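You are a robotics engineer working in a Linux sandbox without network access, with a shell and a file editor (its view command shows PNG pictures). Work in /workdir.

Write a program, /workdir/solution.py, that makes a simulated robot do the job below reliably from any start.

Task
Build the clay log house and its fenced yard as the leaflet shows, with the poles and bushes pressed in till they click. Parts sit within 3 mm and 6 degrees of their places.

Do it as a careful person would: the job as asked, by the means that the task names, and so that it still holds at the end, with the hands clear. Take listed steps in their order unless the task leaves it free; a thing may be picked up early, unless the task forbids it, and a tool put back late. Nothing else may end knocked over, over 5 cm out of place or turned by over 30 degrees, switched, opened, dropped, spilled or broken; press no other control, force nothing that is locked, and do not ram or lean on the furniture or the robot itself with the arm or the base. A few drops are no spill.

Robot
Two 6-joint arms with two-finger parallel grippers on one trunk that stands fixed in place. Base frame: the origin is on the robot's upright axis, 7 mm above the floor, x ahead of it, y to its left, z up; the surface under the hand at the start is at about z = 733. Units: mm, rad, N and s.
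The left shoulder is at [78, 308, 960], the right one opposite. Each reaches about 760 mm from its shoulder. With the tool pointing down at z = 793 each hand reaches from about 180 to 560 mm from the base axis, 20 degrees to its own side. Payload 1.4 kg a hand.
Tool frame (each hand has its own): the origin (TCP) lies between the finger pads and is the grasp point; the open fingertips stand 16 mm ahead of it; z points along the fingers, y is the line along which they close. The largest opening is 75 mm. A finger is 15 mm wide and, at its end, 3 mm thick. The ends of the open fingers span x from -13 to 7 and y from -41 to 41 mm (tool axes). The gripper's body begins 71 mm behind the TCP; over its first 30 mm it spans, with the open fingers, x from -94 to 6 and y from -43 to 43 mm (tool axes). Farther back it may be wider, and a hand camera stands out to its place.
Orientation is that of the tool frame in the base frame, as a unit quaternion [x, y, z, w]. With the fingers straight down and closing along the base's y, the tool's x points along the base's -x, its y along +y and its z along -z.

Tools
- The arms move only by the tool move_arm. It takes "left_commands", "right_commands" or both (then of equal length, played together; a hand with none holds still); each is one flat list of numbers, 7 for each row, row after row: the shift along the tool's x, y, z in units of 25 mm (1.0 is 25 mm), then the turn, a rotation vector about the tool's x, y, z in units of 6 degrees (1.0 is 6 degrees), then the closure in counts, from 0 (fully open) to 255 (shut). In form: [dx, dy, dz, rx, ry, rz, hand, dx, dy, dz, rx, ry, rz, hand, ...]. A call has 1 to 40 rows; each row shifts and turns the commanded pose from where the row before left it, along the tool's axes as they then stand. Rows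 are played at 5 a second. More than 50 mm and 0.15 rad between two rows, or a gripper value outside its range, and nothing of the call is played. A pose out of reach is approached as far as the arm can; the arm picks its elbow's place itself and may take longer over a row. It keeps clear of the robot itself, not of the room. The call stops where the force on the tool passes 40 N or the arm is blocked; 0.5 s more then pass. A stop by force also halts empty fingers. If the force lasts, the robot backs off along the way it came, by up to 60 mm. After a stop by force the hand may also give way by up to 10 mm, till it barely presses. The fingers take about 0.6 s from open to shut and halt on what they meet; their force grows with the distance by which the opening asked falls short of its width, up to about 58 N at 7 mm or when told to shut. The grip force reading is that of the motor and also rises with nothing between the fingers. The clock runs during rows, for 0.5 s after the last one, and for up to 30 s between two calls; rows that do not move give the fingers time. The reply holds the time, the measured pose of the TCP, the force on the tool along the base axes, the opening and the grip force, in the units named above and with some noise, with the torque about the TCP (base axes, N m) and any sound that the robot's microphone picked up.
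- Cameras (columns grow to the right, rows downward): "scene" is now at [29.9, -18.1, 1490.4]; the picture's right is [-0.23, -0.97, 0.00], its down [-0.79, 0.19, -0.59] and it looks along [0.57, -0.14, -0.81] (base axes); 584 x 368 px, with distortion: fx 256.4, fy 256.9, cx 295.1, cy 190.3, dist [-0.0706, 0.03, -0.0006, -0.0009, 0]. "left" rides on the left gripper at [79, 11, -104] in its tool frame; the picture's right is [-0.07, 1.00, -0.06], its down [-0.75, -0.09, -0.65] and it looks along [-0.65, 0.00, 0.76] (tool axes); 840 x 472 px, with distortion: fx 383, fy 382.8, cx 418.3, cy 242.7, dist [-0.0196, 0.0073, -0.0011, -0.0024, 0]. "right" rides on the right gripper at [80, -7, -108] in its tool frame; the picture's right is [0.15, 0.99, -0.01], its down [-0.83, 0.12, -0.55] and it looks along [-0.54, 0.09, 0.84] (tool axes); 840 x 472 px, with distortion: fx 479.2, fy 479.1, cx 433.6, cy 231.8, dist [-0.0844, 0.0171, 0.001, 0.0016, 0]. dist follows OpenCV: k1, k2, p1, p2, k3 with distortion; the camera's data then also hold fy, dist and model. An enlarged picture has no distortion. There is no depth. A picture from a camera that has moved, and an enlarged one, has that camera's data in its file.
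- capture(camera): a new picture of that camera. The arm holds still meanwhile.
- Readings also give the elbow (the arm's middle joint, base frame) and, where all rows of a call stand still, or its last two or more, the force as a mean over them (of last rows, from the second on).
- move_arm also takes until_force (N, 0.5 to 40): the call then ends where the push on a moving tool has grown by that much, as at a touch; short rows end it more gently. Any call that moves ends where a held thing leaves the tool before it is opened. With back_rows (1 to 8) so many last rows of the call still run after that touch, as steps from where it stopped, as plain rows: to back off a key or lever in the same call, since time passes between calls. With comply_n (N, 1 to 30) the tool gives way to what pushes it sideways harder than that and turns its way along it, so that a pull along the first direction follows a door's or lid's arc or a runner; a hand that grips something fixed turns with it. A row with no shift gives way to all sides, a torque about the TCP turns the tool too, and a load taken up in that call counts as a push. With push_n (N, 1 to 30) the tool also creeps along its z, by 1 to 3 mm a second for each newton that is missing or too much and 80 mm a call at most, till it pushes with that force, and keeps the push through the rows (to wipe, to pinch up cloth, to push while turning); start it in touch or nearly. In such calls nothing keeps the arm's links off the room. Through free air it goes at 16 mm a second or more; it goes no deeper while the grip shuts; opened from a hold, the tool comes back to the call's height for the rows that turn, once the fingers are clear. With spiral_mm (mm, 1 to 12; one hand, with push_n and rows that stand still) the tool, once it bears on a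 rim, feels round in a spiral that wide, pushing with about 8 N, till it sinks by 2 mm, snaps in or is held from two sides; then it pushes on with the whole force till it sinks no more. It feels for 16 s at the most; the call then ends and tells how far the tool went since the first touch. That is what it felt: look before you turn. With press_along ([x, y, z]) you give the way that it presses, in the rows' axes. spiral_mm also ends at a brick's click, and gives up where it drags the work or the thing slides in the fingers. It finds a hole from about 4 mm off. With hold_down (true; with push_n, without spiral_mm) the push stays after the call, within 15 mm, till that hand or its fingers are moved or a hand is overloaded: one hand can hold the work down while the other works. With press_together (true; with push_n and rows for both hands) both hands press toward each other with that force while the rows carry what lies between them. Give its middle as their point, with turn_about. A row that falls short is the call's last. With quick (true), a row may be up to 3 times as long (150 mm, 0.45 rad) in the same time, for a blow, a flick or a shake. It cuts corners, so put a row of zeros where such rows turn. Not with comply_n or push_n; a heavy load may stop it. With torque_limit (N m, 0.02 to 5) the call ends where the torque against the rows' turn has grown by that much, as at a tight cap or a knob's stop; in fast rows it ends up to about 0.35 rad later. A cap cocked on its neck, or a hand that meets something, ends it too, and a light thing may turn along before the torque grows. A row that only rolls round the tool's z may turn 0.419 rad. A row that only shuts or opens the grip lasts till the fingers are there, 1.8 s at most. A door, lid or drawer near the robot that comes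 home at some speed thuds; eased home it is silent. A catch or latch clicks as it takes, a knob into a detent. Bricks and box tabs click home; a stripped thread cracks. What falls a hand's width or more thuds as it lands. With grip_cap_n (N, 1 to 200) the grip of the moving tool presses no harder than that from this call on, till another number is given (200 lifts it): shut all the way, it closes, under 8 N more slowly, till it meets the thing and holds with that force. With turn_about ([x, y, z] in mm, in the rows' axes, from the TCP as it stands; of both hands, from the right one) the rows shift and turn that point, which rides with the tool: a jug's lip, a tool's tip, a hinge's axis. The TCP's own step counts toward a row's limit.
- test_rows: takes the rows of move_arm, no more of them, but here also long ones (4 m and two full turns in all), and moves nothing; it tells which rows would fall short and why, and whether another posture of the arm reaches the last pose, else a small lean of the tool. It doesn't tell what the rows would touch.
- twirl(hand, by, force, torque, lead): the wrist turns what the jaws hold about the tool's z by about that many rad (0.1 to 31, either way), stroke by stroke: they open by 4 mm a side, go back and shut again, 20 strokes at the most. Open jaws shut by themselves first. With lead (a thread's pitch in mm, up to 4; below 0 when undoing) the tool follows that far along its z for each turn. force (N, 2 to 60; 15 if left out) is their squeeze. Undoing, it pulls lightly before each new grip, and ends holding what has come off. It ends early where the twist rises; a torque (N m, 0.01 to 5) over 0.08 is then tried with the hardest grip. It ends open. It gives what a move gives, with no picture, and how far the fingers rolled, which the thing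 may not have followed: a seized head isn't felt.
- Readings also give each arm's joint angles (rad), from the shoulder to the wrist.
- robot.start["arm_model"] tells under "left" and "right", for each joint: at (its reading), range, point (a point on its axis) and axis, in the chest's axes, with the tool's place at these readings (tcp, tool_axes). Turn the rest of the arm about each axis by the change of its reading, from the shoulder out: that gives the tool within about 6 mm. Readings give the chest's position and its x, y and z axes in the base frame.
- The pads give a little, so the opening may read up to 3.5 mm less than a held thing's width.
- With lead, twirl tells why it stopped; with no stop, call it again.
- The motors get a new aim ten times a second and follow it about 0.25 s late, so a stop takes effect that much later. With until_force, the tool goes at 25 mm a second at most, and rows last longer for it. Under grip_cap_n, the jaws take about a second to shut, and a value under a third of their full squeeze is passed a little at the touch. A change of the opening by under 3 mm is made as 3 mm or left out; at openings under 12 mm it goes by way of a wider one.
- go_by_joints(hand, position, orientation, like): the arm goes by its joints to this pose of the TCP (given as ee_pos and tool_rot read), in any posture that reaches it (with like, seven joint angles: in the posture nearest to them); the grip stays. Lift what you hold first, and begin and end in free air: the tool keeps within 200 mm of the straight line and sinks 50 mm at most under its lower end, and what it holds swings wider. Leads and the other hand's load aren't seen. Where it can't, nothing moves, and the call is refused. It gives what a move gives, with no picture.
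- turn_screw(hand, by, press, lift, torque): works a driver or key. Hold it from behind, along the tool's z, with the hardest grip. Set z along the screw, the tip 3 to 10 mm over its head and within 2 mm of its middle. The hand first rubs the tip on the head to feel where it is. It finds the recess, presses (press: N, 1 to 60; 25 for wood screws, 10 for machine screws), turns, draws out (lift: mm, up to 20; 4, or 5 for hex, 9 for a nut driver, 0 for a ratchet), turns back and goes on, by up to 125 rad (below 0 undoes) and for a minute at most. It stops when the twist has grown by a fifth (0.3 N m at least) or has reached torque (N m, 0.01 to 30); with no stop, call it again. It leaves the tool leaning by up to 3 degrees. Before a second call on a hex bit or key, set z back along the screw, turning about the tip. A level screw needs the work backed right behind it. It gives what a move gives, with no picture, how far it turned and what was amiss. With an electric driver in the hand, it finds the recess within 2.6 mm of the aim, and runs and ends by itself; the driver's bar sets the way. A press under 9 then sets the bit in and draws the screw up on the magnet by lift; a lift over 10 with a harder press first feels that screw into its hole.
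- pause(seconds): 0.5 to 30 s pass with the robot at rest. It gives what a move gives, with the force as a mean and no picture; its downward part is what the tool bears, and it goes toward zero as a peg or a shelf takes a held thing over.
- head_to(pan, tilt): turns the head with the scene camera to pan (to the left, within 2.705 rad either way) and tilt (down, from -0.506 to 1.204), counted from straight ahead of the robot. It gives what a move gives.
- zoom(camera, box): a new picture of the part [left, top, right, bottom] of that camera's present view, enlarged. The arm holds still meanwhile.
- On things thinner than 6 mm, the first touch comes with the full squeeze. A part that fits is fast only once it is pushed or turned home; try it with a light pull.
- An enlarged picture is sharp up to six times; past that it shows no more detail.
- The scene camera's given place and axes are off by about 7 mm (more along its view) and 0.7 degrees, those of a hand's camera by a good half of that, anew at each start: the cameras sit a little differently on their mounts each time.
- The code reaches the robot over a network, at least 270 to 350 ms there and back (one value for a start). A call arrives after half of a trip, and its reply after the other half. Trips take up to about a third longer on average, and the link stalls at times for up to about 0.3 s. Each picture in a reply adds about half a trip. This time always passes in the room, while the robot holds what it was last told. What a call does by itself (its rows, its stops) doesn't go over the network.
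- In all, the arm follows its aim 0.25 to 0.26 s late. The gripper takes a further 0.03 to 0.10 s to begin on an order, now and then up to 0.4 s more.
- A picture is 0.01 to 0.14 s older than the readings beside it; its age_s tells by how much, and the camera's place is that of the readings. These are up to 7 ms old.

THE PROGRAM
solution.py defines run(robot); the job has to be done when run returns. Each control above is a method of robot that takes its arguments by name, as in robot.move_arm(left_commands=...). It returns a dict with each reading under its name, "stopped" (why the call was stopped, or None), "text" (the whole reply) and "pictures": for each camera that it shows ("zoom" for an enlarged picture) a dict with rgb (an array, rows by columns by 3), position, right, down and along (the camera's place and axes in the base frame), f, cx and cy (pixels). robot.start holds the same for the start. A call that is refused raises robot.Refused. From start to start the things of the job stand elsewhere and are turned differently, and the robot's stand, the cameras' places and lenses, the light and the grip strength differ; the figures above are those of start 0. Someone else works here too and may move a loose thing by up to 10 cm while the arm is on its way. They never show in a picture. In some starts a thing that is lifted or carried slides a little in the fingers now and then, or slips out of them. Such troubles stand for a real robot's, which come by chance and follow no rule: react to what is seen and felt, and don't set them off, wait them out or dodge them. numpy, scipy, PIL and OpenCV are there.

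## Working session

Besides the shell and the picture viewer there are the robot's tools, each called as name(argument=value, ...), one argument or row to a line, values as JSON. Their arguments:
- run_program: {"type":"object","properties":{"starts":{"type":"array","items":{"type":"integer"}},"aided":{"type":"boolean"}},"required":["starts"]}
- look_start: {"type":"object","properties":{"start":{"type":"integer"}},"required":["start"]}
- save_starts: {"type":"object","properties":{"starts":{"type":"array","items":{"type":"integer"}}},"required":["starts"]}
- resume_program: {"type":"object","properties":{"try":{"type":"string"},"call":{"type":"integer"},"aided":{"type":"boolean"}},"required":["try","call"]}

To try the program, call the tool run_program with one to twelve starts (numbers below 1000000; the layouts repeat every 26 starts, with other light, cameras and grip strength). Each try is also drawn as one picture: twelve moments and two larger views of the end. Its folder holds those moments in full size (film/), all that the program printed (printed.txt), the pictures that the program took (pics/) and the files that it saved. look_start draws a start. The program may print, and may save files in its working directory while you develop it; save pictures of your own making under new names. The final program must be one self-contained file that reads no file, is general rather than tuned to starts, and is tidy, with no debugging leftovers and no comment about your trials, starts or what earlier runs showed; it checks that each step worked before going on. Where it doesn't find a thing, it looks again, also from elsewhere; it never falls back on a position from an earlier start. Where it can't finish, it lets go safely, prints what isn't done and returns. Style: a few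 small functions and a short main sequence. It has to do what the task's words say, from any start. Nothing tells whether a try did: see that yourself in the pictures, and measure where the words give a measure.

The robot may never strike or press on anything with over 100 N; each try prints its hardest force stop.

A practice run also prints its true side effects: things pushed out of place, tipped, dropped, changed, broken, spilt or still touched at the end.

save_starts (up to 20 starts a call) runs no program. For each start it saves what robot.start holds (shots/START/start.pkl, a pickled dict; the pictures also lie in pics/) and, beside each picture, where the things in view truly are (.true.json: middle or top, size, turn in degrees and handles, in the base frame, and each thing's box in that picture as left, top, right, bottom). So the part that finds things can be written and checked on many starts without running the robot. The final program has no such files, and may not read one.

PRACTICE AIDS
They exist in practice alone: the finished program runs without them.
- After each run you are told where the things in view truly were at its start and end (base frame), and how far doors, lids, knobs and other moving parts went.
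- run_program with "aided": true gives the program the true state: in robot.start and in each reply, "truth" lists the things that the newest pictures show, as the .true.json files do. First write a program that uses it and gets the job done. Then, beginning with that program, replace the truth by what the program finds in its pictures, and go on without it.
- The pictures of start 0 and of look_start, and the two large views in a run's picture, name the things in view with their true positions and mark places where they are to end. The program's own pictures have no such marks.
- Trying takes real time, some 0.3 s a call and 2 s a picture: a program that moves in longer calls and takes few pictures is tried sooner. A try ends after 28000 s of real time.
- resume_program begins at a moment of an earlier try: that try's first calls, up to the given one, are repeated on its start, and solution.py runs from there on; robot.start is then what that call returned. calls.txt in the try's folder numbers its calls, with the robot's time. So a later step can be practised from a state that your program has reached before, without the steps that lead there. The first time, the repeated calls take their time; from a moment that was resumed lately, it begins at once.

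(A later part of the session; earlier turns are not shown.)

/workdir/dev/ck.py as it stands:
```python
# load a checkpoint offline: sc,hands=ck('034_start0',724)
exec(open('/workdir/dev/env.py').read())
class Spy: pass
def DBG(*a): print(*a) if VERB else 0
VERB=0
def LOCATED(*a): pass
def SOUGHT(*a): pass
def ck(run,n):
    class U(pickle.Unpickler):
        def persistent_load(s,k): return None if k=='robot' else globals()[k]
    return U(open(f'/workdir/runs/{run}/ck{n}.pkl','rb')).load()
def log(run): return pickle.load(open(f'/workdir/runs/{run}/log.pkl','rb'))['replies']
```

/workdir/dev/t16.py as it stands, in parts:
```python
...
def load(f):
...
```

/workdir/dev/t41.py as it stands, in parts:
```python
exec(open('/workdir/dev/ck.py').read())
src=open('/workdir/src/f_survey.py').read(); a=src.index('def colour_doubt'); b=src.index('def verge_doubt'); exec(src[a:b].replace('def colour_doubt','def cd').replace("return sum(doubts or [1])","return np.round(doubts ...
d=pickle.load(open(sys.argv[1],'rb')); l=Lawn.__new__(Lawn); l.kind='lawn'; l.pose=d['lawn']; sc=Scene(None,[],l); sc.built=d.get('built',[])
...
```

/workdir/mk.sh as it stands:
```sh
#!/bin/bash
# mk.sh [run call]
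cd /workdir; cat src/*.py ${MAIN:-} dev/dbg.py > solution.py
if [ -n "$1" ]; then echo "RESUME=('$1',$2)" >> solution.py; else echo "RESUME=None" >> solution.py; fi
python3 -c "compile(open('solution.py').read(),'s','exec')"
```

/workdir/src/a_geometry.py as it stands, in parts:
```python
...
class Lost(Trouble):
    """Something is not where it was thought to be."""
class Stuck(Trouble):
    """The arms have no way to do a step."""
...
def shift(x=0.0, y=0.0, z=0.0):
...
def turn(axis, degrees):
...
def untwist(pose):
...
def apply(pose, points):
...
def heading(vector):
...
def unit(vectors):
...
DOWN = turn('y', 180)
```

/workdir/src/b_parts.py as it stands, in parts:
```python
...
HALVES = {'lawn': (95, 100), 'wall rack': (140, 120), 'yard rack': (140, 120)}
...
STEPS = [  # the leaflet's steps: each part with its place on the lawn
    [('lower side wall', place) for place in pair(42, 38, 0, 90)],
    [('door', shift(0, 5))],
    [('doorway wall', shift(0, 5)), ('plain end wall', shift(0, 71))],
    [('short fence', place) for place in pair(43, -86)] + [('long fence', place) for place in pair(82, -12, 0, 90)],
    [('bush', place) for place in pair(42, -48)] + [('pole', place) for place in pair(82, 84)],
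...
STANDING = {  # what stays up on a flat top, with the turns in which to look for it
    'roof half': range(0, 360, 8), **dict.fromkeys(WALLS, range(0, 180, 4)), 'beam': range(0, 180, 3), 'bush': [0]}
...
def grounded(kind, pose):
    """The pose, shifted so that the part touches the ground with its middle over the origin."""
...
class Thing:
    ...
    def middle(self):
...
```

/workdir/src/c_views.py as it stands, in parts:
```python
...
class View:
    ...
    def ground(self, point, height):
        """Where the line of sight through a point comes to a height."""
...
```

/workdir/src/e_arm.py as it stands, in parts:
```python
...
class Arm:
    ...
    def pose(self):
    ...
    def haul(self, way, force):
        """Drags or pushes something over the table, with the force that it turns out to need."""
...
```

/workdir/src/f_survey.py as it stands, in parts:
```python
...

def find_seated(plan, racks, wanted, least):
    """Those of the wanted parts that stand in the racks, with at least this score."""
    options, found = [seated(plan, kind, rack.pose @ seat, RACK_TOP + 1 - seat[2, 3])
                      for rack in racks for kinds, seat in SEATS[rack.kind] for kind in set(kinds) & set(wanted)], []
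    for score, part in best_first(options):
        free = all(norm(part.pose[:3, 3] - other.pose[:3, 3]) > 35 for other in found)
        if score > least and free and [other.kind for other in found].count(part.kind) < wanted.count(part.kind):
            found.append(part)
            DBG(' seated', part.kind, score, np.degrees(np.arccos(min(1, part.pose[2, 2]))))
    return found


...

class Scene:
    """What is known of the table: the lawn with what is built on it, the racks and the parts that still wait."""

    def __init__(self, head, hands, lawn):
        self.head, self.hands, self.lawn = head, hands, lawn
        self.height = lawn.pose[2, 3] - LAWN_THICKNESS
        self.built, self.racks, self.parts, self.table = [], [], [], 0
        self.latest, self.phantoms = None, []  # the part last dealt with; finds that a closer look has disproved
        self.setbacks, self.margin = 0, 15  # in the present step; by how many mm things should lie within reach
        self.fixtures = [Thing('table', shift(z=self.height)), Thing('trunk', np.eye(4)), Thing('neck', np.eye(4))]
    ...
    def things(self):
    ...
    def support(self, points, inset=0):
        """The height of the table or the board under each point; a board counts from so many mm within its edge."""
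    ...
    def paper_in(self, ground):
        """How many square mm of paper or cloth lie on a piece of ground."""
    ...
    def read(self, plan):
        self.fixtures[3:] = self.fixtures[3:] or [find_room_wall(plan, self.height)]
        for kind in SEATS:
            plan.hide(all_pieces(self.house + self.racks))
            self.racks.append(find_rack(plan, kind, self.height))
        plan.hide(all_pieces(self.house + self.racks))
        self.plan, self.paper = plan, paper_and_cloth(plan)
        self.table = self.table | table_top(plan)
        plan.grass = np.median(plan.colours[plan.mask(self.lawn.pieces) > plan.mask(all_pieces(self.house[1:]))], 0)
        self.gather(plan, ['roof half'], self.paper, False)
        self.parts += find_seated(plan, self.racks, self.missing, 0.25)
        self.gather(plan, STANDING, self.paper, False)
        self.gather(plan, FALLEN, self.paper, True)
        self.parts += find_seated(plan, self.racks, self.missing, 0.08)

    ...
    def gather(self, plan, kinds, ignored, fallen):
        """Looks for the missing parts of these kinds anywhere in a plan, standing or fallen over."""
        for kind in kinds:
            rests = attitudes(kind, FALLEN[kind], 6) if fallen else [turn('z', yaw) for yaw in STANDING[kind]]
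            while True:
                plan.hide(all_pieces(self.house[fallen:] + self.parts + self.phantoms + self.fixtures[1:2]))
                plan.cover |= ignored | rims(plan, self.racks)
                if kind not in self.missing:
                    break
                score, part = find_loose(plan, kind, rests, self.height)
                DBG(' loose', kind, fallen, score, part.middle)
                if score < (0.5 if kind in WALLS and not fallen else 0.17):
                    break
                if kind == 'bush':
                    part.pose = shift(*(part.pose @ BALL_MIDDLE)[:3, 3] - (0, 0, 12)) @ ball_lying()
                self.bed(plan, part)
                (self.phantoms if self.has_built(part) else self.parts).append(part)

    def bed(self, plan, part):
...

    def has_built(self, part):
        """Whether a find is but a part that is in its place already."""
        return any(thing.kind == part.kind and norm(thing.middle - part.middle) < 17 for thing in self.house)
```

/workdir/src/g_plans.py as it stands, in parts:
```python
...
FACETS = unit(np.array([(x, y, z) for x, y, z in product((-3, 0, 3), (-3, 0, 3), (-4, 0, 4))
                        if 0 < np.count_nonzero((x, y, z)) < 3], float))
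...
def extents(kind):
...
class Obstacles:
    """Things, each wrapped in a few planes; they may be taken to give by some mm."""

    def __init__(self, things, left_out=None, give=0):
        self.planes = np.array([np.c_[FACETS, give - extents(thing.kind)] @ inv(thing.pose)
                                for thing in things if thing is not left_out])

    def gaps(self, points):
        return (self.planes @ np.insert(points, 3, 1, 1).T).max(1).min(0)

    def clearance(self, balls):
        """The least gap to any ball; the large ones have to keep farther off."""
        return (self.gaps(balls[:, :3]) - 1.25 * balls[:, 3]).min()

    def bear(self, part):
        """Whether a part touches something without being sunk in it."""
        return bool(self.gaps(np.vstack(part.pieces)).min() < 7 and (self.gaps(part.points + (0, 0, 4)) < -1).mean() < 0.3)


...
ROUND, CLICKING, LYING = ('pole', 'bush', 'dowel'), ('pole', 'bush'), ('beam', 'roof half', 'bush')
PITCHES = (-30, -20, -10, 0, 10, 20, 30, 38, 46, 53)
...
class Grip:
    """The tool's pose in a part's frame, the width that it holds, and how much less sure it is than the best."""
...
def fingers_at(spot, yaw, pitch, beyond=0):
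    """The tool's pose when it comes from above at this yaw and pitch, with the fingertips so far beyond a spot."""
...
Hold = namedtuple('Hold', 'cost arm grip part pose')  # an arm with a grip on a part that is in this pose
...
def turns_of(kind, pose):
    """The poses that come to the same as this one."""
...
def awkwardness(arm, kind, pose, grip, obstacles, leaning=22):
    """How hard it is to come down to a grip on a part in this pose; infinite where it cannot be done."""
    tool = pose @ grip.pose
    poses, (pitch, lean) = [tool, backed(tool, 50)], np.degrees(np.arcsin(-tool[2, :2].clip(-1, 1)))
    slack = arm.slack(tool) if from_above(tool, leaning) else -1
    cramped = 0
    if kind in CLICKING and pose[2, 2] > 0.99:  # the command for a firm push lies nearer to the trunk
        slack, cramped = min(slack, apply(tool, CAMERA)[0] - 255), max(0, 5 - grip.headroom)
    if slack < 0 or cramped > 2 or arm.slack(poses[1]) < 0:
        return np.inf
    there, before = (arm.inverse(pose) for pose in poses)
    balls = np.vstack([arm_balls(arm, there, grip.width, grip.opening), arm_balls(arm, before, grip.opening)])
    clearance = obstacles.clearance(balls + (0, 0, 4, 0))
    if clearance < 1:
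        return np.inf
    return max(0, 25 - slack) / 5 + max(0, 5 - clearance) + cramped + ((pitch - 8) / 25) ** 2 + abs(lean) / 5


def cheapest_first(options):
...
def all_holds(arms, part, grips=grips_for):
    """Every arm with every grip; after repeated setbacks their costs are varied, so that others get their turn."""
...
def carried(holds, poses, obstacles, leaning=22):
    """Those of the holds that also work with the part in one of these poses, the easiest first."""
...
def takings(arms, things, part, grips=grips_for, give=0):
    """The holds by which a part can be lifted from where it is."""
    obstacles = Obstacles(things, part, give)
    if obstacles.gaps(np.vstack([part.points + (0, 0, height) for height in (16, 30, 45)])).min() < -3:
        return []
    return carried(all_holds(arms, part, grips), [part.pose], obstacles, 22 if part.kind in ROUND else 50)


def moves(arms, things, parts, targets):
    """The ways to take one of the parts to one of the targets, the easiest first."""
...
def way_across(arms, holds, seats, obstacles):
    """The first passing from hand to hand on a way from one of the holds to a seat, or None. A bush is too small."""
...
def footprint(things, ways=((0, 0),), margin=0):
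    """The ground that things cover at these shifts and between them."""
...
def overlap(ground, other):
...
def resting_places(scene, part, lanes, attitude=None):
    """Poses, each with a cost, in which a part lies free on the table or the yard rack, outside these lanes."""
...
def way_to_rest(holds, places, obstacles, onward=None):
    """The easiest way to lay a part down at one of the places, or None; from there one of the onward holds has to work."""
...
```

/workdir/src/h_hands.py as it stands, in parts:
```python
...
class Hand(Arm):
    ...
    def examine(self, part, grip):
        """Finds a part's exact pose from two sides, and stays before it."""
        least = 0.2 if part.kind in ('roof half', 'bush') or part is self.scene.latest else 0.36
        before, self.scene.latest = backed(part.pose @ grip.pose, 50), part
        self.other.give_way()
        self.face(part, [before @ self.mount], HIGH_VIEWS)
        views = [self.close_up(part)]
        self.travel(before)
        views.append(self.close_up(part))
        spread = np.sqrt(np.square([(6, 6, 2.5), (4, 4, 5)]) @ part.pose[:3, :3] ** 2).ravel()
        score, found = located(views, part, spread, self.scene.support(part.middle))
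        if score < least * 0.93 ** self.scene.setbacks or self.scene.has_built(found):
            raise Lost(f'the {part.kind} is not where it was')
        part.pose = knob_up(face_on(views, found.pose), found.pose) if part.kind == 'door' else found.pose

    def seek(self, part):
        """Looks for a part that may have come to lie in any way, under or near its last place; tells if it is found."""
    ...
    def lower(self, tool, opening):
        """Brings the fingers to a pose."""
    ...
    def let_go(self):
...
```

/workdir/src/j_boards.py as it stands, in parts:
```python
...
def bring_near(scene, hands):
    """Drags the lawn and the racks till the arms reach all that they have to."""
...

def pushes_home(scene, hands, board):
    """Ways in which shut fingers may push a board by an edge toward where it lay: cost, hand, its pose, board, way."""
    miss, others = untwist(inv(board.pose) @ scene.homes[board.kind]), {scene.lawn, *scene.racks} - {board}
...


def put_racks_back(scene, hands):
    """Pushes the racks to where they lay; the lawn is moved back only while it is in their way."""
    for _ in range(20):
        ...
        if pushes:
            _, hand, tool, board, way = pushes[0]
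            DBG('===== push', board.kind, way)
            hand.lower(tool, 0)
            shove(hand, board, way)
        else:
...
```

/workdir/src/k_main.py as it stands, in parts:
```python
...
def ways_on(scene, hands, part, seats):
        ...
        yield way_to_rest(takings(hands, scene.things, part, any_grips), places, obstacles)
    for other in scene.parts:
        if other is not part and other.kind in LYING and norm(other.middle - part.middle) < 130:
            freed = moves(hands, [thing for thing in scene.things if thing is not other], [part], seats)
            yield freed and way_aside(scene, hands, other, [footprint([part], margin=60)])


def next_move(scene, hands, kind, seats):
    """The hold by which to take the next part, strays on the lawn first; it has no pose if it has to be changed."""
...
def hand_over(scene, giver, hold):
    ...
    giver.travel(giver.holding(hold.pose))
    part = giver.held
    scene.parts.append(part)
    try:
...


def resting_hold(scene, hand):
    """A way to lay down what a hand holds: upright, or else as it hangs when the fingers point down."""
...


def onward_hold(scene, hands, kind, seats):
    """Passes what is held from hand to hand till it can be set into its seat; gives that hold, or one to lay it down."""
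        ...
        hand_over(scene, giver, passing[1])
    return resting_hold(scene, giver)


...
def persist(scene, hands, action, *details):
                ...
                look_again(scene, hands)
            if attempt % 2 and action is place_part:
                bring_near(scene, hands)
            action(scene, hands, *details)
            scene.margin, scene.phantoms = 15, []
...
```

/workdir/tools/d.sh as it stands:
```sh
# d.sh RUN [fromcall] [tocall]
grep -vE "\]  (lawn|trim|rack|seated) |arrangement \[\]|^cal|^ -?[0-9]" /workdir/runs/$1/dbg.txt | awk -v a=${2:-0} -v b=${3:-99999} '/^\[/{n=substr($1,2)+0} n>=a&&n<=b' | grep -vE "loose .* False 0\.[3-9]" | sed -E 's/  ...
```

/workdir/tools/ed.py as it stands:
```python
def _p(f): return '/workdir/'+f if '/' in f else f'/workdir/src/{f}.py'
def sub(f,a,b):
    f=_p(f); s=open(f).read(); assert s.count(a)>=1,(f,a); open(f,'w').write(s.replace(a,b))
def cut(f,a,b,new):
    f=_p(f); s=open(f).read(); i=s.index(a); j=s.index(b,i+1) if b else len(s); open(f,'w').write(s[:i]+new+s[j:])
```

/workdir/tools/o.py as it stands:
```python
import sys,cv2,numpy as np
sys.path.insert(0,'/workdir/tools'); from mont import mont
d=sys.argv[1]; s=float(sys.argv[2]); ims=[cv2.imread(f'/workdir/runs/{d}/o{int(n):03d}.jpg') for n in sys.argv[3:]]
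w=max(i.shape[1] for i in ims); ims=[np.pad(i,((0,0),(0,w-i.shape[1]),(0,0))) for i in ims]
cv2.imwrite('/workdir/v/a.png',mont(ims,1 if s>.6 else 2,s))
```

```bash
cd /workdir && cat > /tmp/e.py <<'E'
exec(open('/workdir/tools/ed.py').read())
sub('k_main','''    part = giver.held
''','''    part = scene.latest = giver.held
''')
# duplicates
sub('f_survey','''def find_seated(plan, racks, wanted, least):
    """Those of the wanted parts that stand in the racks, with at least this score."""''','''def find_seated(plan, racks, wanted, known, least):
    """Those of the wanted parts that stand in the racks beside the known ones, with at least this score."""''')
sub('f_survey','''        free = all(norm(part.pose[:3, 3] - other.pose[:3, 3]) > 35 for other in found)
''','''        free = all(norm((part.middle - other.middle)[:2]) > (35 if other in found else 17) for other in found + known)
''')
sub('f_survey','self.missing, 0.25)','self.missing, self.parts, 0.25)')
sub('f_survey','self.missing, 0.08)','self.missing, self.parts, 0.08)')
sub('f_survey','''                (self.phantoms if self.has_built(part) else self.parts).append(part)
''','''                (self.phantoms if doubles(part, self.house + self.parts) else self.parts).append(part)
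''')
sub('f_survey','''
    def has_built(self, part):
        """Whether a find is but a part that is in its place already."""
        return any(thing.kind == part.kind and norm(thing.middle - part.middle) < 17 for thing in self.house)
''','')
sub('f_survey','''class Scene:
''','''def doubles(part, things):
    """Whether a find is but one of these things, found once more."""
    return any(thing.kind == part.kind and norm(thing.middle - part.middle) < 17 for thing in things)


class Scene:
''')
sub('h_hands','self.scene.has_built(found)','doubles(found, self.scene.house)')
sub('g_plans','if kind in CLICKING and pose[2, 2] > 0.99:  # the command for a firm push lies nearer to the trunk','if kind in CLICKING and np.isclose(pose[2, 2], 1):  # the command for a firm push lies nearer to the trunk')
sub('g_plans','''they may be taken to give by some mm."""''','''they may be taken to give sideways by some mm."""''')
sub('g_plans','''np.c_[FACETS, give - extents(thing.kind)] @ inv(thing.pose)
                                for thing in things if thing is not left_out])''','''np.c_[FACETS, -extents(thing.kind)] @ inv(thing.pose)
                                for thing in things if thing is not left_out])
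        self.planes[..., 3] += give * norm(self.planes[..., :2], axis=2)''')
sub('k_main','''    for other in scene.parts:
        if other is not part and other.kind in LYING and norm(other.middle - part.middle) < 130:
            freed = moves(hands, [thing for thing in scene.things if thing is not other], [part], seats)
''','''    hemmed_in = not takings(hands, scene.things, part, any_grips, 3)
    for other in scene.parts:
        if other is not part and other.kind in (STANDING if hemmed_in else LYING) and norm(other.middle - part.middle) < 130:
            rest = [thing for thing in scene.things if thing is not other]
            freed = takings(hands, rest, part, any_grips) if hemmed_in else moves(hands, rest, [part], seats)
''')
cut('k_main','def resting_hold','def onward_hold','''def resting_hold(scene, hand, seats=()):
    """A way to lay down what a hand holds: upright, or else as it hangs, best so that it can be passed on to a seat."""
    kind, obstacles = hand.load.kind, Obstacles(scene.things)
    hanging = grounded(kind, DOWN @ hand.load.pose)
    onward = [hold for hold in all_holds(scene.hands, hand.held, any_grips) if seats and hold.grip.cost < 5
              and (hanging @ hold.grip.pose)[2, 2] < -0.8 and way_across(scene.hands, [hold], seats, obstacles)]
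    for attitude, further in [(None, [])] * (kind in STANDING) + [(hanging, onward), (hanging, [])]:
        if hold := way_to_rest([hand.hold], resting_places(scene, hand.held, [], attitude), obstacles, further):
            return hold
    raise Stuck(f'there is no room for the {kind}')


''')
sub('k_main','    return resting_hold(scene, giver)\n','    return resting_hold(scene, giver, seats * (giver.load.kind == kind))\n')
sub('k_main','''            if attempt % 2 and action is place_part:
                bring_near(scene, hands)
''','''            if attempt and action is place_part:
                (bring_near if attempt % 2 else nudge)(scene, hands)
''')
cut('j_boards','def pushes_home','def put_racks_back','''def pushings(scene, hands, thing, spot, way, beyond):
    """The holds in which shut fingers come down to a spot in a thing's frame and push it this way, among other things."""
    holds = [Hold(0, hand, Grip(fingers_at(spot, yaw, pitch), 0, 0, 0), thing, None)
             for hand, yaw, pitch in product(hands, (-135, -90, 90, 135, 180), PITCHES)]
    for gone, obstacles in ((0 * way, Obstacles(scene.things)), (14 * unit(way), Obstacles(scene.things, thing)),
                            (way, Obstacles(beyond, thing))):
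        holds = carried(holds, [shift(*gone) @ thing.pose], obstacles)
    return holds


def nudges(scene, hands, part):
    """Ways in which shut fingers may push a part to where it can be taken: cost, hold, way."""
    others, level = [thing for thing in scene.things if thing is not part], scene.support(part.middle)
    for bearing, length in product(range(0, 360, 20), (25, 50)):
        course = shift(*part.middle[:2], level + 4) @ turn('z', bearing)
        way, points = length * course[:2, 0], apply(inv(course), part.points)
        moved = Thing(part.kind, shift(*way) @ part.pose)
        if scene.support(moved.middle) == level and Obstacles(others).gaps(moved.points + (0, 0, 8)).min() > 0:
            spot = inv(part.pose) @ course @ shift(points[abs(points[:, 1]) < 10, 0].min() - 16)
            for taking in takings(hands, others, moved, any_grips)[:1]:
                for hold in pushings(scene, hands, part, spot, way + 14 * unit(way), others):
                    yield taking.cost + hold.cost, hold, way


def nudge(scene, hands):
    """Pushes the part last dealt with to where it can be taken, if it is hemmed in or too far off."""
    part = scene.latest
    if part in scene.parts and not any(hand.load for hand in hands) and not takings(hands, scene.things, part, any_grips):
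        for _, (_, hand, grip, *_), way in cheapest_first(nudges(scene, hands, part))[:1]:
            DBG('===== nudge', part.kind, way)
            hand.lower(part.pose @ grip.pose, 0)
            hand.haul(way + 14 * unit(way), 1)
            hand.let_go()
            part.pose = shift(*way) @ part.pose
            if not hand.seek(part):
                raise Lost(f'the {part.kind} is not where it was pushed')


def pushes_home(scene, hands, board):
    """Ways in which shut fingers may push a board by an edge toward where it lay: cost, hold, way."""
    miss, others = untwist(inv(board.pose) @ scene.homes[board.kind]), {scene.lawn, *scene.racks} - {board}
    paper = sum(scene.paper_in(footprint([Thing(board.kind, pose)])) for pose in (board.pose, scene.homes[board.kind]))
    beyond = scene.fixtures + scene.racks if board is scene.lawn else scene.things
    for (axis, half), share in product(zip(np.eye(3), HALVES[board.kind]), (1, 0.7, 0.4)):
        way, inward = share * board.pose[:2, :3] @ (axis * miss[:3]).clip(-150, 150), axis * np.sign(miss[:3])
        lane = footprint([board], [way / 2, way + 12 * unit(way)])
        swept = max(0, scene.paper_in(footprint([board], [(0, 0), way])) - paper)
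        if norm(way) > 14 and swept < 500 * (1 + scene.setbacks) and not any(overlap(lane, footprint([other])) for other in others):
            aside = np.clip(((miss[5] + 90) % 180 - 90) * 100 / (norm(way) + 30), -half / 3, half / 3)
            spot = shift(*-inward * (half + 16)) @ turn('z', heading(inward)) @ shift(0, -aside, scene.height + 4 - board.pose[2, 3])
            for hold in pushings(scene, hands, board, spot, way, beyond):
                yield hold.cost + swept / 20 - norm(way), hold, way + 10 * unit(way)


''')
sub('j_boards','''            _, hand, tool, board, way = pushes[0]
            DBG('===== push', board.kind, way)
            hand.lower(tool, 0)
''','''            _, (_, hand, grip, board, _), way = pushes[0]
            DBG('===== push', board.kind, way)
            hand.lower(board.pose @ grip.pose, 0)
''')
E
python3 /tmp/e.py; grep -n "has_built" src/*.py; cat > dev/t61.py <<'E'
exec(open('/workdir/dev/ck.py').read())
def nxt(sc):
    kind,place=list(chain(*STEPS))[len(sc.built)]; return kind,turns_of(kind,sc.lawn.pose@place)
for a in sys.argv[1:]:
    run,n=a.split(':'); sc,hands=ck(run,int(n)); kind,seats=nxt(sc); t0=time.time()
    try:
        h=next_move(sc,hands,kind,seats); print(a,kind,'->',h.part.kind,h.arm.name,round(h.cost,1),h.grip.width,None if h.pose is None else untwist(h.pose).round(),'tool z',(h.part.pose@h.grip.pose)[:3,2].round(2))
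    except Trouble as t: print(a,t)
    print('  %.0fs'%(time.time()-t0)); t0=time.time()
    p=next(p for p in sc.parts if p.kind==kind); N=cheapest_first(nudges(sc,hands,p)); print('  nudges',len(N),[(round(c,1),w.round()) for c,h,w in N[:1]],'%.0fs'%(time.time()-t0))
E
python3 dev/t61.py 043_start52:471 043_start54:1303 043_start56:986 043_start56:1020 043_start45:570
```

```text
043_start52:471 lower side wall -> plain end wall right 3.5 11 [ 540. -165.  740.    0.    0.    0.] tool z [-0.05  0.18 -0.98]
  1s
  nudges 25 [(np.float64(6.0), array([-9., 49.]))] 2s
043_start54:1303 no gable can be brought to its place
  0s
  nudges 37 [(np.float64(5.8), array([-47., -17.]))] 1s
043_start56:986 bush -> bush left 2.3 22 None tool z [-0.18  0.26 -0.95]
  1s
  nudges 65 [(np.float64(5.7), array([ 9., 49.]))] 10s
043_start56:1020 bush -> bush left 1.9 22 None tool z [-0.11 -0.22 -0.97]
  1s
  nudges 65 [(np.float64(5.6), array([  4., -25.]))] 9s
043_start45:570 door -> door right 3.4 34 None tool z [-0.02 -0.   -1.  ]
  3s
  nudges 122 [(np.float64(3.4), array([  9., -49.]))] 3s
```

```bash
cd /workdir && ./mk.sh 043_start54 1282
```

```text
(no output)
```

resume_program(
  try="043_start54",
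  call=1282,
  aided=true,
)

```text
start 54: the program crashed; ended at 2043 s after 0 calls; force stops 0; side effects: none; picture: runs/044_start54/film.png
truly, at the start (base frame, mm): log house lawn middle [560.0, -7.0, 783.0], turned -8.0 degrees; lower side wall middle [486.0, 395.0, 767.0], turned 93.0 degrees; lower side wall middle [602.0, 401.0, 767.0], turned -87.0 degrees; doorway wall middle [551.0, 262.0, 767.0], turned 93.0 degrees; plain end wall middle [544.0, 398.0, 767.0], turned 93.0 degrees; window wall middle [493.0, 259.0, 763.0], turned -87.0 degrees; window wall middle [609.0, 265.0, 763.0], turned 93.0 degrees; log gable middle [660.0, 404.0, 781.0], turned 93.0 degrees; log gable middle [667.0, 268.0, 781.0], turned 93.0 degrees; plank door middle [478.0, -384.0, 766.0], turned 73.0 degrees; ridge beam middle [353.0, -251.0, 758.0], turned 145.0 degrees; roof half middle [616.0, -205.0, 782.0], turned 86.0 degrees; roof half middle [534.0, -363.0, 789.0], turned 64.0 degrees; long fence middle [535.0, -200.0, 770.0], turned 73.0 degrees; long fence middle [504.0, -300.0, 770.0], turned 73.0 degrees; short fence middle [488.0, -167.0, 770.0], turned 73.0 degrees
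truly, at the end (base frame, mm): log house lawn middle [368.0, -34.0, 783.0], turned -9.0 degrees; lower side wall middle [415.0, -3.0, 780.0], turned 81.0 degrees; lower side wall middle [332.0, 10.0, 780.0], turned 81.0 degrees; doorway wall middle [368.0, -29.0, 780.0], turned -8.0 degrees; plain end wall middle [379.0, 36.0, 780.0], turned -9.0 degrees; window wall middle [416.0, -3.0, 812.0], turned 82.0 degrees; window wall middle [332.0, 11.0, 812.0], turned 81.0 degrees; log gable middle [579.0, 399.0, 763.0], turned 97.0 degrees; log gable middle [368.0, -29.0, 830.0], turned 171.0 degrees; plank door middle [369.0, -28.0, 771.0], turned 171.0 degrees; ridge beam middle [279.0, -294.0, 749.0], turned 60.0 degrees; roof half middle [349.0, -521.0, 776.0], turned 150.0 degrees; roof half middle [523.0, -80.0, 776.0], turned 90.0 degrees; long fence middle [285.0, -34.0, 775.0], turned 81.0 degrees; long fence middle [448.0, -58.0, 775.0], turned 82.0 degrees; short fence middle [398.0, -125.0, 775.0], turned -9.0 degrees
no gable can be brought to its place; looking again
real s 0 cpu 2
Traceback (most recent call last):
  File "solution.py", line 2407, in persist
    action(scene, hands, *details)
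    ~~~~~~^^^^^^^^^^^^^^^^^^^^^^^^
  File "solution.py", line 2344, in place_part
    hold = None if any(hand.load for hand in hands) else fetch(lambda: next_move(scene, hands, kind, seats))
                                                         ~~~~~^^^^^^^^^^^^^^^^^^^^^^^^^^^^^^^^^^^^^^^^^^^^^^
  File "solution.py", line 2091, in fetch
    hold = choose()
  File "solution.py", line 2344, in <lambda>
    hold = None if any(hand.load for hand in hands) else fetch(lambda: next_move(scene, hands, kind, seats))
                                                                       ~~~~~~~~~^^^^^^^^^^^^^^^^^^^^^^^^^^^
  File "solution.py", line 2297, in next_move
    raise Stuck(f'no {kind} can be brought to its place')
<run_path>.Stuck: no gable can be brought to its place

During handling of the above exception, another exception occurred:

Traceback (most recent call last):
  File "solution.py", line 2491, in run
    try: _run(SPY)
         ~~~~^^^^^
  File "solution.py", line 2461, in run
    if not persist(scene, hands, place_part, kind, place):
           ~~~~~~~^^^^^^^^^^^^^^^^^^^^^^^^^^^^^^^^^^^^^^^
  File "solution.py", line 2413, in persist
    TROUBLE(trouble)
    ~~~~~~~^^^^^^^^^
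  File "solution.py", line 2543, in TROUBLE
    DBG('TROUBLE',repr(t),' < '.join(f.name for f in traceback.extract_tb(t.__traceback__)[:0:-1]),'|',REPLIES[-1][2]['text'][:300].replace('\n',' / ') if REPLIES[-1][2].get('stopped') else '')
                                                                                                                                                           ~~~~~~~^^^^
IndexError: list index out of range
```

```bash
cd /workdir && sed -i "s/if REPLIES\[-1\]\[2\].get('stopped') else/if REPLIES and REPLIES[-1][2].get('stopped') else/" dev/dbg.py && ./mk.sh 043_start54 1282
```

```text
(no output)
```

resume_program(
  try="043_start54",
  call=1282,
  aided=true,
)

```text
start 54: the program ran to its end; ended at 2437 s after 154 calls; force stops 0; side effects: none; picture: runs/045_start54/film.png
truly, at the start (base frame, mm): log house lawn middle [560.0, -7.0, 783.0], turned -8.0 degrees; lower side wall middle [486.0, 395.0, 767.0], turned 93.0 degrees; lower side wall middle [602.0, 401.0, 767.0], turned -87.0 degrees; doorway wall middle [551.0, 262.0, 767.0], turned 93.0 degrees; plain end wall middle [544.0, 398.0, 767.0], turned 93.0 degrees; window wall middle [493.0, 259.0, 763.0], turned -87.0 degrees; window wall middle [609.0, 265.0, 763.0], turned 93.0 degrees; log gable middle [660.0, 404.0, 781.0], turned 93.0 degrees; log gable middle [667.0, 268.0, 781.0], turned 93.0 degrees; plank door middle [478.0, -384.0, 766.0], turned 73.0 degrees; ridge beam middle [353.0, -251.0, 758.0], turned 145.0 degrees; roof half middle [616.0, -205.0, 782.0], turned 86.0 degrees; roof half middle [534.0, -363.0, 789.0], turned 64.0 degrees; long fence middle [535.0, -200.0, 770.0], turned 73.0 degrees; long fence middle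 [504.0, -300.0, 770.0], turned 73.0 degrees; short fence middle [488.0, -167.0, 770.0], turned 73.0 degrees
truly, at the end (base frame, mm): log house lawn middle [368.0, -34.0, 783.0], turned -9.0 degrees; lower side wall middle [415.0, -3.0, 780.0], turned 81.0 degrees; lower side wall middle [332.0, 10.0, 780.0], turned 81.0 degrees; doorway wall middle [368.0, -29.0, 780.0], turned -8.0 degrees; plain end wall middle [379.0, 36.0, 780.0], turned -9.0 degrees; window wall middle [416.0, -3.0, 812.0], turned 82.0 degrees; window wall middle [332.0, 11.0, 812.0], turned 81.0 degrees; log gable middle [531.0, 422.0, 763.0], turned 90.0 degrees; log gable middle [368.0, -29.0, 830.0], turned 171.0 degrees; ridge beam middle [279.0, -294.0, 749.0], turned 60.0 degrees; roof half middle [349.0, -521.0, 776.0], turned 150.0 degrees; roof half middle [523.0, -80.0, 776.0], turned 90.0 degrees; long fence middle [285.0, -34.0, 775.0], turned 81.0 degrees; long fence middle [448.0, -58.0, 775.0], turned 82.0 degrees; short fence middle [398.0, -125.0, 775.0], turned -9.0 degrees; short fence middle [312.0, -112.0, 775.0], turned 171.0 degrees
no gable can be brought to its place; looking again
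no gable can be brought to its place; looking again
no gable can be brought to its place; looking again
no gable can be brought to its place; looking again
no gable can be brought to its place; looking again
no gable can be brought to its place; looking again
no gable can be brought to its place; looking again
no gable can be brought to its place; looking again
Not built: gable, beam, roof half, roof half
real s 551 cpu 300
```

```bash
cd /workdir; W=170 tools/d.sh 045_start54 | grep -vE "landed|probed|pushed|surveyed; missing \[\]" | sed -E 's/( 0\.[0-9]{2}){3,}//' | head -50; python3 tools/o.py 045_start54 0.5 3 4
```

```text
ckpt 1282
ckpt 1282
[1282] ===== gable
[1282] TROUBLE Stuck('no gable can be brought to its place') next_move < <lambda> < fetch < place_part | 
ckpt 1282
[1288] sought #1 gable 0.57 [540.9 401.9 770.5 67.7 77.2 73 ] true[-3.6 -5.2 -1.3] yaw 0 tilt 90/93
[1303] TROUBLE Stuck('no gable can be brought to its place') next_move < <lambda> < fetch < place_part | 
ckpt 1303
[1307] sought #2 gable 0.68 [541 402.2 767.1 68 77.3 73.2] true[-4 -1.7 -1.6] yaw 0 tilt 90/93
[1322] ===== nudge gable [-50 0.]
[1340] sought #3 gable 0.82 [491.2 428.8 760.3 69.4 69.9 69.2] true[-4.3 3.6 -0 ] yaw 0 tilt 90/90
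[1340] TROUBLE Stuck('no gable can be brought to its place') next_move < <lambda> < fetch < place_part | 
ckpt 1340
[1345] sought #4 gable 0.83 [492.3 428.3 757.4 68.6 68.4 70.4] true[-3.7 5.6 -0.9] yaw 0 tilt 90/89
[1360] TROUBLE Stuck('no gable can be brought to its place') next_move < <lambda> < fetch < place_part | 
ckpt 1360
[1364] sought #5 gable 0.82 [492 428.5 758.5 69.1 68.7 70.3] true[-3.9 4.8 -0.7] yaw 0 tilt 90/89
[1379] TROUBLE Stuck('no gable can be brought to its place') next_move < <lambda> < fetch < place_part | 
ckpt 1379
[1383] sought #6 gable 0.8 [492.3 428.7 756.5 67.8 67.7 70.7] true[-4.1 6.1 -0.9] yaw 0 tilt 90/88
[1398] TROUBLE Stuck('no gable can be brought to its place') next_move < <lambda> < fetch < place_part | 
ckpt 1398
[1402] sought #7 gable 0.8 [491.2 428.3 759.2 69.1 69.5 69.6] true[-3.9 4.4 -0 ] yaw 0 tilt 90/90
[1417] TROUBLE Stuck('no gable can be brought to its place') next_move < <lambda> < fetch < place_part | 
ckpt 1417
[1421] sought #8 gable 0.82 [492.1 428.3 758.4 69 68.7 70.2] true[-3.8 4.9 -0.8] yaw 0 tilt 90/89
[1436] TROUBLE Stuck('no gable can be brought to its place') next_move < <lambda> < fetch < place_part | 
ckpt 1436
```

View /workdir/v/a.png

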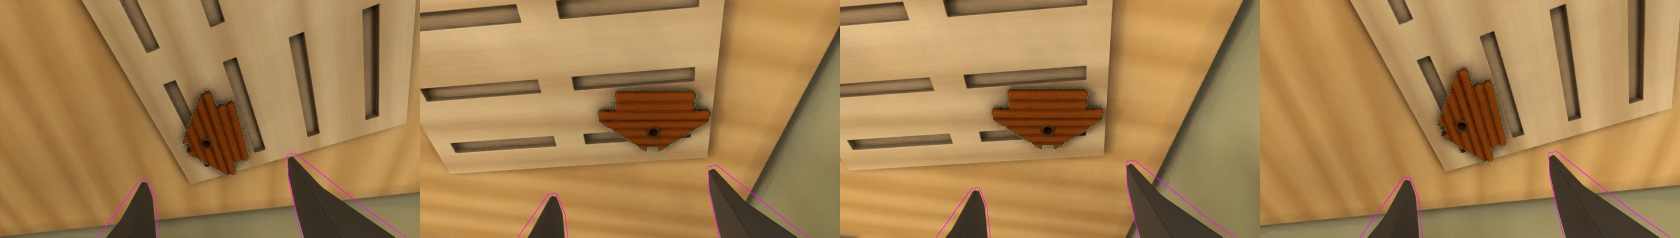

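```bash
cd /workdir && cat > /tmp/e.py <<'E'
exec(open('/workdir/tools/ed.py').read())
sub('g_plans','''they may be taken to give sideways by some mm."""''','''they may be taken to give by some mm."""''')
sub('g_plans','''np.c_[FACETS, -extents(thing.kind)] @ inv(thing.pose)
                                for thing in things if thing is not left_out])
        self.planes[..., 3] += give * norm(self.planes[..., :2], axis=2)''','''np.c_[FACETS, give - extents(thing.kind)] @ inv(thing.pose)
                                for thing in things if thing is not left_out])''')
sub('g_plans','''    """The holds by which a part can be lifted from where it is."""
    obstacles = Obstacles(things, part, give)
''','''    """The holds by which a part can be lifted from where it is; a lying one only seems to be sunk in the ground."""
    obstacles, lowest = Obstacles(things, part, give), min(np.vstack(part.pieces), key=lambda point: point[2])
    sunk = np.clip(arms[0].scene.support(lowest) - lowest[2], 0, 7) * (part.pose[2, 2] < 0.5)
''')
sub('g_plans','''[part.pose], obstacles, 22 if part.kind in ROUND else 50)''','''[shift(z=sunk) @ part.pose], obstacles, 22 if part.kind in ROUND else 50)''')
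E
python3 /tmp/e.py; python3 dev/t61.py 045_start54:1340 045_start54:1360 045_start54:1398 043_start52:471 043_start56:1020; ./mk.sh 043_start54 1282
```

```text
045_start54:1340 gable -> gable left 2.3 62 None tool z [-0.01  0.26 -0.97]
  1s
  nudges 104 [(np.float64(1.8), array([23., -9.]))] 2s
045_start54:1360 gable -> gable left 2.1 62 None tool z [ 0.02  0.01 -1.  ]
  1s
  nudges 353 [(np.float64(2.1), array([-19.,  16.]))] 3s
045_start54:1398 gable -> gable left 4.5 62 None tool z [ 0.04  0.01 -1.  ]
  1s
  nudges 359 [(np.float64(4.5), array([ 19., -16.]))] 3s
043_start52:471 lower side wall -> plain end wall right 3.5 11 [ 540. -165.  740.    0.    0.    0.] tool z [-0.05  0.18 -0.98]
  1s
  nudges 25 [(np.float64(6.0), array([-9., 49.]))] 2s
043_start56:1020 bush -> bush left 1.9 22 None tool z [-0.11 -0.22 -0.97]
  1s
  nudges 65 [(np.float64(5.6), array([  4., -25.]))] 10s
```

resume_program(
  try="043_start54",
  call=1282,
  aided=true,
)

```text
start 54: the program ran to its end; ended at 2617 s after 334 calls; force stops 0; side effects: none; picture: runs/046_start54/film.png
truly, at the start (base frame, mm): log house lawn middle [560.0, -7.0, 783.0], turned -8.0 degrees; lower side wall middle [486.0, 395.0, 767.0], turned 93.0 degrees; lower side wall middle [602.0, 401.0, 767.0], turned -87.0 degrees; doorway wall middle [551.0, 262.0, 767.0], turned 93.0 degrees; plain end wall middle [544.0, 398.0, 767.0], turned 93.0 degrees; window wall middle [493.0, 259.0, 763.0], turned -87.0 degrees; window wall middle [609.0, 265.0, 763.0], turned 93.0 degrees; log gable middle [660.0, 404.0, 781.0], turned 93.0 degrees; log gable middle [667.0, 268.0, 781.0], turned 93.0 degrees; plank door middle [478.0, -384.0, 766.0], turned 73.0 degrees; ridge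 beam middle [353.0, -251.0, 758.0], turned 145.0 degrees; roof half middle [616.0, -205.0, 782.0], turned 86.0 degrees; roof half middle [534.0, -363.0, 789.0], turned 64.0 degrees; long fence middle [535.0, -200.0, 770.0], turned 73.0 degrees; long fence middle [504.0, -300.0, 770.0], turned 73.0 degrees; short fence middle [488.0, -167.0, 770.0], turned 73.0 degrees
truly, at the end (base frame, mm): log house lawn middle [377.0, 28.0, 783.0], turned -8.0 degrees; lower side wall middle [424.0, 60.0, 780.0], turned 82.0 degrees; lower side wall middle [341.0, 72.0, 780.0], turned 82.0 degrees; doorway wall middle [377.0, 34.0, 780.0], turned -8.0 degrees; plain end wall middle [387.0, 98.0, 780.0], turned -8.0 degrees; window wall middle [424.0, 59.0, 812.0], turned 82.0 degrees; window wall middle [340.0, 71.0, 812.0], turned 82.0 degrees; log gable middle [378.0, 33.0, 830.0], turned 172.0 degrees; ridge beam middle [382.0, 67.0, 859.0], turned 82.0 degrees; roof half middle [378.0, 40.0, 851.0], turned -8.0 degrees; roof half middle [385.0, 91.0, 851.0], turned 172.0 degrees; long fence middle [294.0, 28.0, 775.0], turned 82.0 degrees; long fence middle [457.0, 4.0, 775.0], turned 82.0 degrees; short fence middle [407.0, -63.0, 775.0], turned -8.0 degrees; short fence middle [322.0, -51.0, 775.0], turned 171.0 degrees; corner pole middle [308.0, 123.0, 789.0], turned 119.0 degrees
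no gable can be brought to its place; looking again
no gable can be brought to its place; looking again
the held thing left the tool; looking again
the held thing left the tool; looking again
real s 849 cpu 209
```

```bash
cd /workdir && ./mk.sh
```

```text
(no output)
```

run_program(
  starts=[52,56,57,58],
  aided=true,
)

```text
start 52: the program ran to its end; ended at 513 s after 301 calls; force stops 0; side effects: lh side1 is still touched; picture: runs/047_start52/film.png
truly, at the start (base frame, mm): log house lawn middle [484.0, -78.0, 779.0], turned -102.0 degrees; lower side wall middle [561.0, -435.0, 763.0], turned -91.0 degrees; lower side wall middle [446.0, -298.0, 763.0], turned -91.0 degrees; doorway wall middle [464.0, 363.0, 758.0], turned 7.0 degrees; plain end wall middle [504.0, -299.0, 763.0], turned -91.0 degrees; window wall middle [445.0, -434.0, 759.0], turned -91.0 degrees; window wall middle [562.0, -299.0, 759.0], turned -91.0 degrees; log gable middle [387.0, -433.0, 777.0], turned -89.0 degrees; log gable middle [388.0, -297.0, 777.0], turned 89.0 degrees; plank door middle [520.0, 302.0, 762.0], turned -93.0 degrees; ridge beam middle [212.0, -451.0, 745.0], turned -20.0 degrees; roof half middle [451.0, 119.0, 785.0], turned -102.0 degrees; roof half middle [468.0, 266.0, 785.0], turned -97.0 degrees; long fence middle [511.0, 109.0, 765.0], turned -93.0 degrees; long fence middle [516.0, 214.0, 765.0], turned -93.0 degrees; short fence middle [565.0, 89.0, 765.0], turned -93.0 degrees
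truly, at the end (base frame, mm): log house lawn middle [359.0, 18.0, 779.0], turned -105.0 degrees; lower side wall middle [406.0, 49.0, 776.0], turned -15.0 degrees; lower side wall middle [422.0, 142.0, 988.0], turned -42.0 degrees; doorway wall middle [291.0, 360.0, 758.0], turned 91.0 degrees; plain end wall middle [477.0, -295.0, 763.0], turned -89.0 degrees; window wall middle [422.0, -432.0, 759.0], turned -89.0 degrees; window wall middle [536.0, -294.0, 759.0], turned -89.0 degrees; log gable middle [364.0, -433.0, 777.0], turned -88.0 degrees; plank door middle [472.0, 359.0, 762.0], turned -93.0 degrees; ridge beam middle [212.0, -451.0, 745.0], turned -20.0 degrees; roof half middle [402.0, 176.0, 785.0], turned -101.0 degrees; roof half middle [419.0, 323.0, 785.0], turned -97.0 degrees; long fence middle [464.0, 167.0, 765.0], turned -93.0 degrees; long fence middle [468.0, 272.0, 765.0], turned -93.0 degrees; short fence middle [517.0, 147.0, 765.0], turned -92.0 degrees; short fence middle [520.0, 224.0, 765.0], turned -93.0 degrees
the held thing left the tool; looking again
no lower side wall is in sight; looking again
the right arm finds no clear way; looking again
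the right arm finds no clear way; looking again
the right arm finds no clear way; looking again
the right arm finds no clear way; looking again
the right arm finds no clear way; looking again
the right arm finds no clear way; looking again
the right arm finds no clear way; looking again
Not built: lower side wall, door, doorway wall, plain end wall, short fence, short fence, long fence, long fence, bush, bush, pole, pole, window wall, window wall, gable, gable, beam, roof half, roof half
real s 672 cpu 220

start 56: the program ran to its end; ended at 2156 s after 1282 calls; force stops 1, the hardest at 136 N; side effects: none; picture: runs/047_start56/film.png
truly, at the start (base frame, mm): log house lawn middle [540.0, 164.0, 787.0], turned 174.0 degrees; lower side wall middle [624.0, -200.0, 771.0], turned -92.0 degrees; lower side wall middle [511.0, -61.0, 771.0], turned -92.0 degrees; doorway wall middle [377.0, 403.0, 766.0], turned 88.0 degrees; plain end wall middle [569.0, -62.0, 771.0], turned -92.0 degrees; window wall middle [508.0, -197.0, 766.0], turned -92.0 degrees; window wall middle [627.0, -64.0, 766.0], turned -92.0 degrees; log gable middle [450.0, -195.0, 784.0], turned -92.0 degrees; log gable middle [453.0, -59.0, 784.0], turned -92.0 degrees; plank door middle [502.0, 554.0, 770.0], turned -95.0 degrees; ridge beam middle [297.0, -61.0, 753.0], turned -8.0 degrees; roof half middle [421.0, 384.0, 792.0], turned -97.0 degrees; roof half middle [433.0, 521.0, 792.0], turned -95.0 degrees; long fence middle [486.0, 362.0, 773.0], turned -95.0 degrees; long fence middle [495.0, 467.0, 773.0], turned -95.0 degrees; short fence middle [538.0, 341.0, 773.0], turned -95.0 degrees
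truly, at the end (base frame, mm): log house lawn middle [373.0, 54.0, 787.0], turned 173.0 degrees; lower side wall middle [326.0, 21.0, 784.0], turned -97.0 degrees; lower side wall middle [410.0, 11.0, 784.0], turned -97.0 degrees; doorway wall middle [371.0, 50.0, 784.0], turned -7.0 degrees; plain end wall middle [364.0, -16.0, 784.0], turned -7.0 degrees; window wall middle [394.0, -276.0, 766.0], turned -91.0 degrees; window wall middle [512.0, -142.0, 766.0], turned -91.0 degrees; log gable middle [335.0, -292.0, 784.0], turned -92.0 degrees; log gable middle [338.0, -140.0, 784.0], turned -91.0 degrees; plank door middle [372.0, 49.0, 775.0], turned 173.0 degrees; ridge beam middle [290.0, 253.0, 753.0], turned 29.0 degrees; roof half middle [480.0, 220.0, 779.0], turned 180.0 degrees; roof half middle [413.0, 527.0, 792.0], turned -98.0 degrees; long fence middle [293.0, 76.0, 778.0], turned 83.0 degrees; long fence middle [456.0, 56.0, 778.0], turned 83.0 degrees; short fence middle [425.0, 135.0, 778.0], turned -7.0 degrees
the held thing left the tool; looking again
the held thing left the tool; looking again
stopped (left hand): the force on the tool passed its limit at 136 N (the readings are from after the stop); the commanded pose is now the measured one; looking again
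the held thing left the tool; looking again
the fingers miss the plain end wall; looking again
the held thing left the tool; looking again
the held thing left the tool; looking again
no long fence can be brought to its place; looking again
no long fence can be brought to its place; looking again
no long fence can be brought to its place; looking again
the held thing left the tool; looking again
the held thing left the tool; looking again
no pole can be brought to its place; looking again
no pole can be brought to its place; looking again
no pole can be brought to its place; looking again
no pole can be brought to its place; looking again
no pole can be brought to its place; looking again
no pole can be brought to its place; looking again
no pole can be brought to its place; looking again
no pole can be brought to its place; looking again
Not built: pole, window wall, window wall, gable, gable, beam, roof half, roof half
real s 2778 cpu 777

start 57: the program ran to its end; ended at 1595 s after 989 calls; force stops 0; side effects: lh pole1 is still touched; picture: runs/047_start57/film.png
truly, at the start (base frame, mm): log house lawn middle [516.0, -64.0, 782.0], turned 178.0 degrees; lower side wall middle [387.0, 367.0, 761.0], turned 89.0 degrees; lower side wall middle [554.0, 180.0, 766.0], turned -87.0 degrees; doorway wall middle [496.0, 177.0, 766.0], turned -87.0 degrees; plain end wall middle [488.0, 313.0, 766.0], turned -87.0 degrees; window wall middle [546.0, 316.0, 762.0], turned 93.0 degrees; window wall middle [438.0, 173.0, 762.0], turned -87.0 degrees; log gable middle [604.0, 320.0, 780.0], turned 93.0 degrees; log gable middle [612.0, 184.0, 780.0], turned 93.0 degrees; plank door middle [538.0, -440.0, 765.0], turned 90.0 degrees;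 ridge beam middle [484.0, -410.0, 760.0], turned 90.0 degrees; roof half middle [610.0, -257.0, 788.0], turned 85.0 degrees; roof half middle [585.0, -405.0, 788.0], turned 87.0 degrees; long fence middle [537.0, -247.0, 768.0], turned 90.0 degrees; long fence middle [537.0, -352.0, 768.0], turned 90.0 degrees; short fence middle [482.0, -230.0, 768.0], turned 90.0 degrees
truly, at the end (base frame, mm): log house lawn middle [357.0, -27.0, 782.0], turned 177.0 degrees; lower side wall middle [397.0, -67.0, 779.0], turned -94.0 degrees; lower side wall middle [312.0, -62.0, 779.0], turned -93.0 degrees; doorway wall middle [357.0, -31.0, 779.0], turned -3.0 degrees; plain end wall middle [352.0, -98.0, 779.0], turned 177.0 degrees; window wall middle [476.0, 324.0, 762.0], turned 94.0 degrees; window wall middle [371.0, 179.0, 762.0], turned -86.0 degrees; log gable middle [534.0, 329.0, 780.0], turned 95.0 degrees; log gable middle [545.0, 193.0, 780.0], turned 95.0 degrees; ridge beam middle [484.0, -410.0, 760.0], turned 91.0 degrees; roof half middle [608.0, -256.0, 788.0], turned 86.0 degrees; roof half middle [386.0, -544.0, 775.0], turned 151.0 degrees; corner pole middle [434.0, -116.0, 787.0], turned -152.0 degrees; corner pole middle [426.0, 22.0, 985.0], turned -137.0 degrees; board of log walls middle [452.0, 254.0, 750.0], turned -86.0 degrees; log house leaflet middle [783.0, -92.0, 876.0], turned -98.0 degrees
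the held thing left the tool; looking again
the held thing left the tool; looking again
the held thing left the tool; looking again
the held thing left the tool; looking again
the held thing left the tool; looking again
the held thing left the tool; looking again
stopped (right hand): the held thing left the tool; the commanded pose is now the measured one; looking again
the held thing left the tool; looking again
the right arm finds no clear way; looking again
the right arm finds no clear way; looking again
the right arm finds no clear way; looking again
the right arm finds no clear way; looking again
the right arm finds no clear way; looking again
the right arm finds no clear way; looking again
the right arm finds no clear way; looking again
the right arm finds no clear way; looking again
Not built: pole, window wall, window wall, gable, gable, beam, roof half, roof half
real s 1987 cpu 482

start 58: the program ran to its end; ended at 1421 s after 798 calls; force stops 0; side effects: none; picture: runs/047_start58/film.png
truly, at the start (base frame, mm): log house lawn middle [536.0, 69.0, 778.0], turned 80.0 degrees; lower side wall middle [428.0, 439.0, 762.0], turned 94.0 degrees; lower side wall middle [439.0, 303.0, 762.0], turned 94.0 degrees; doorway wall middle [485.0, 455.0, 762.0], turned 96.0 degrees; plain end wall middle [497.0, 308.0, 762.0], turned 94.0 degrees; window wall middle [544.0, 448.0, 758.0], turned 94.0 degrees; window wall middle [554.0, 312.0, 758.0], turned 94.0 degrees; log gable middle [602.0, 452.0, 776.0], turned 94.0 degrees; log gable middle [612.0, 317.0, 776.0], turned 94.0 degrees; plank door middle [572.0, -351.0, 761.0], turned 91.0 degrees; ridge beam middle [325.0, -303.0, 744.0], turned -54.0 degrees; roof half middle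 [613.0, -139.0, 777.0], turned -87.0 degrees; roof half middle [656.0, -322.0, 784.0], turned -124.0 degrees; long fence middle [569.0, -158.0, 765.0], turned 91.0 degrees; long fence middle [571.0, -263.0, 765.0], turned 91.0 degrees; short fence middle [515.0, -142.0, 765.0], turned 91.0 degrees
truly, at the end (base frame, mm): log house lawn middle [366.0, -11.0, 778.0], turned 84.0 degrees; lower side wall middle [323.0, -49.0, 775.0], turned -6.0 degrees; lower side wall middle [332.0, 34.0, 775.0], turned -5.0 degrees; doorway wall middle [360.0, -11.0, 775.0], turned -96.0 degrees; plain end wall middle [295.0, -4.0, 775.0], turned 84.0 degrees; window wall middle [472.0, 448.0, 758.0], turned 96.0 degrees; window wall middle [486.0, 313.0, 758.0], turned 96.0 degrees; log gable middle [530.0, 455.0, 776.0], turned 96.0 degrees; log gable middle [544.0, 320.0, 776.0], turned 96.0 degrees; plank door middle [361.0, -11.0, 766.0], turned -96.0 degrees; ridge beam middle [325.0, -303.0, 744.0], turned -54.0 degrees; roof half middle [285.0, -382.0, 771.0], turned -60.0 degrees; roof half middle [446.0, -489.0, 771.0], turned -180.0 degrees; long fence middle [503.0, -184.0, 765.0], turned 92.0 degrees; long fence middle [370.0, -94.0, 770.0], turned 174.0 degrees; short fence middle [447.0, -63.0, 770.0], turned 85.0 degrees
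the held thing left the tool; looking again
the held thing left the tool; looking again
the held thing left the tool; looking again
the held thing left the tool; looking again
the held thing left the tool; looking again
no long fence can be brought to its place; looking again
no long fence can be brought to its place; looking again
no long fence can be brought to its place; looking again
no long fence can be brought to its place; looking again
no long fence can be brought to its place; looking again
no long fence can be brought to its place; looking again
no long fence can be brought to its place; looking again
no long fence can be brought to its place; looking again
Not built: long fence, bush, bush, pole, pole, window wall, window wall, gable, gable, beam, roof half, roof half
real s 1828 cpu 593
```

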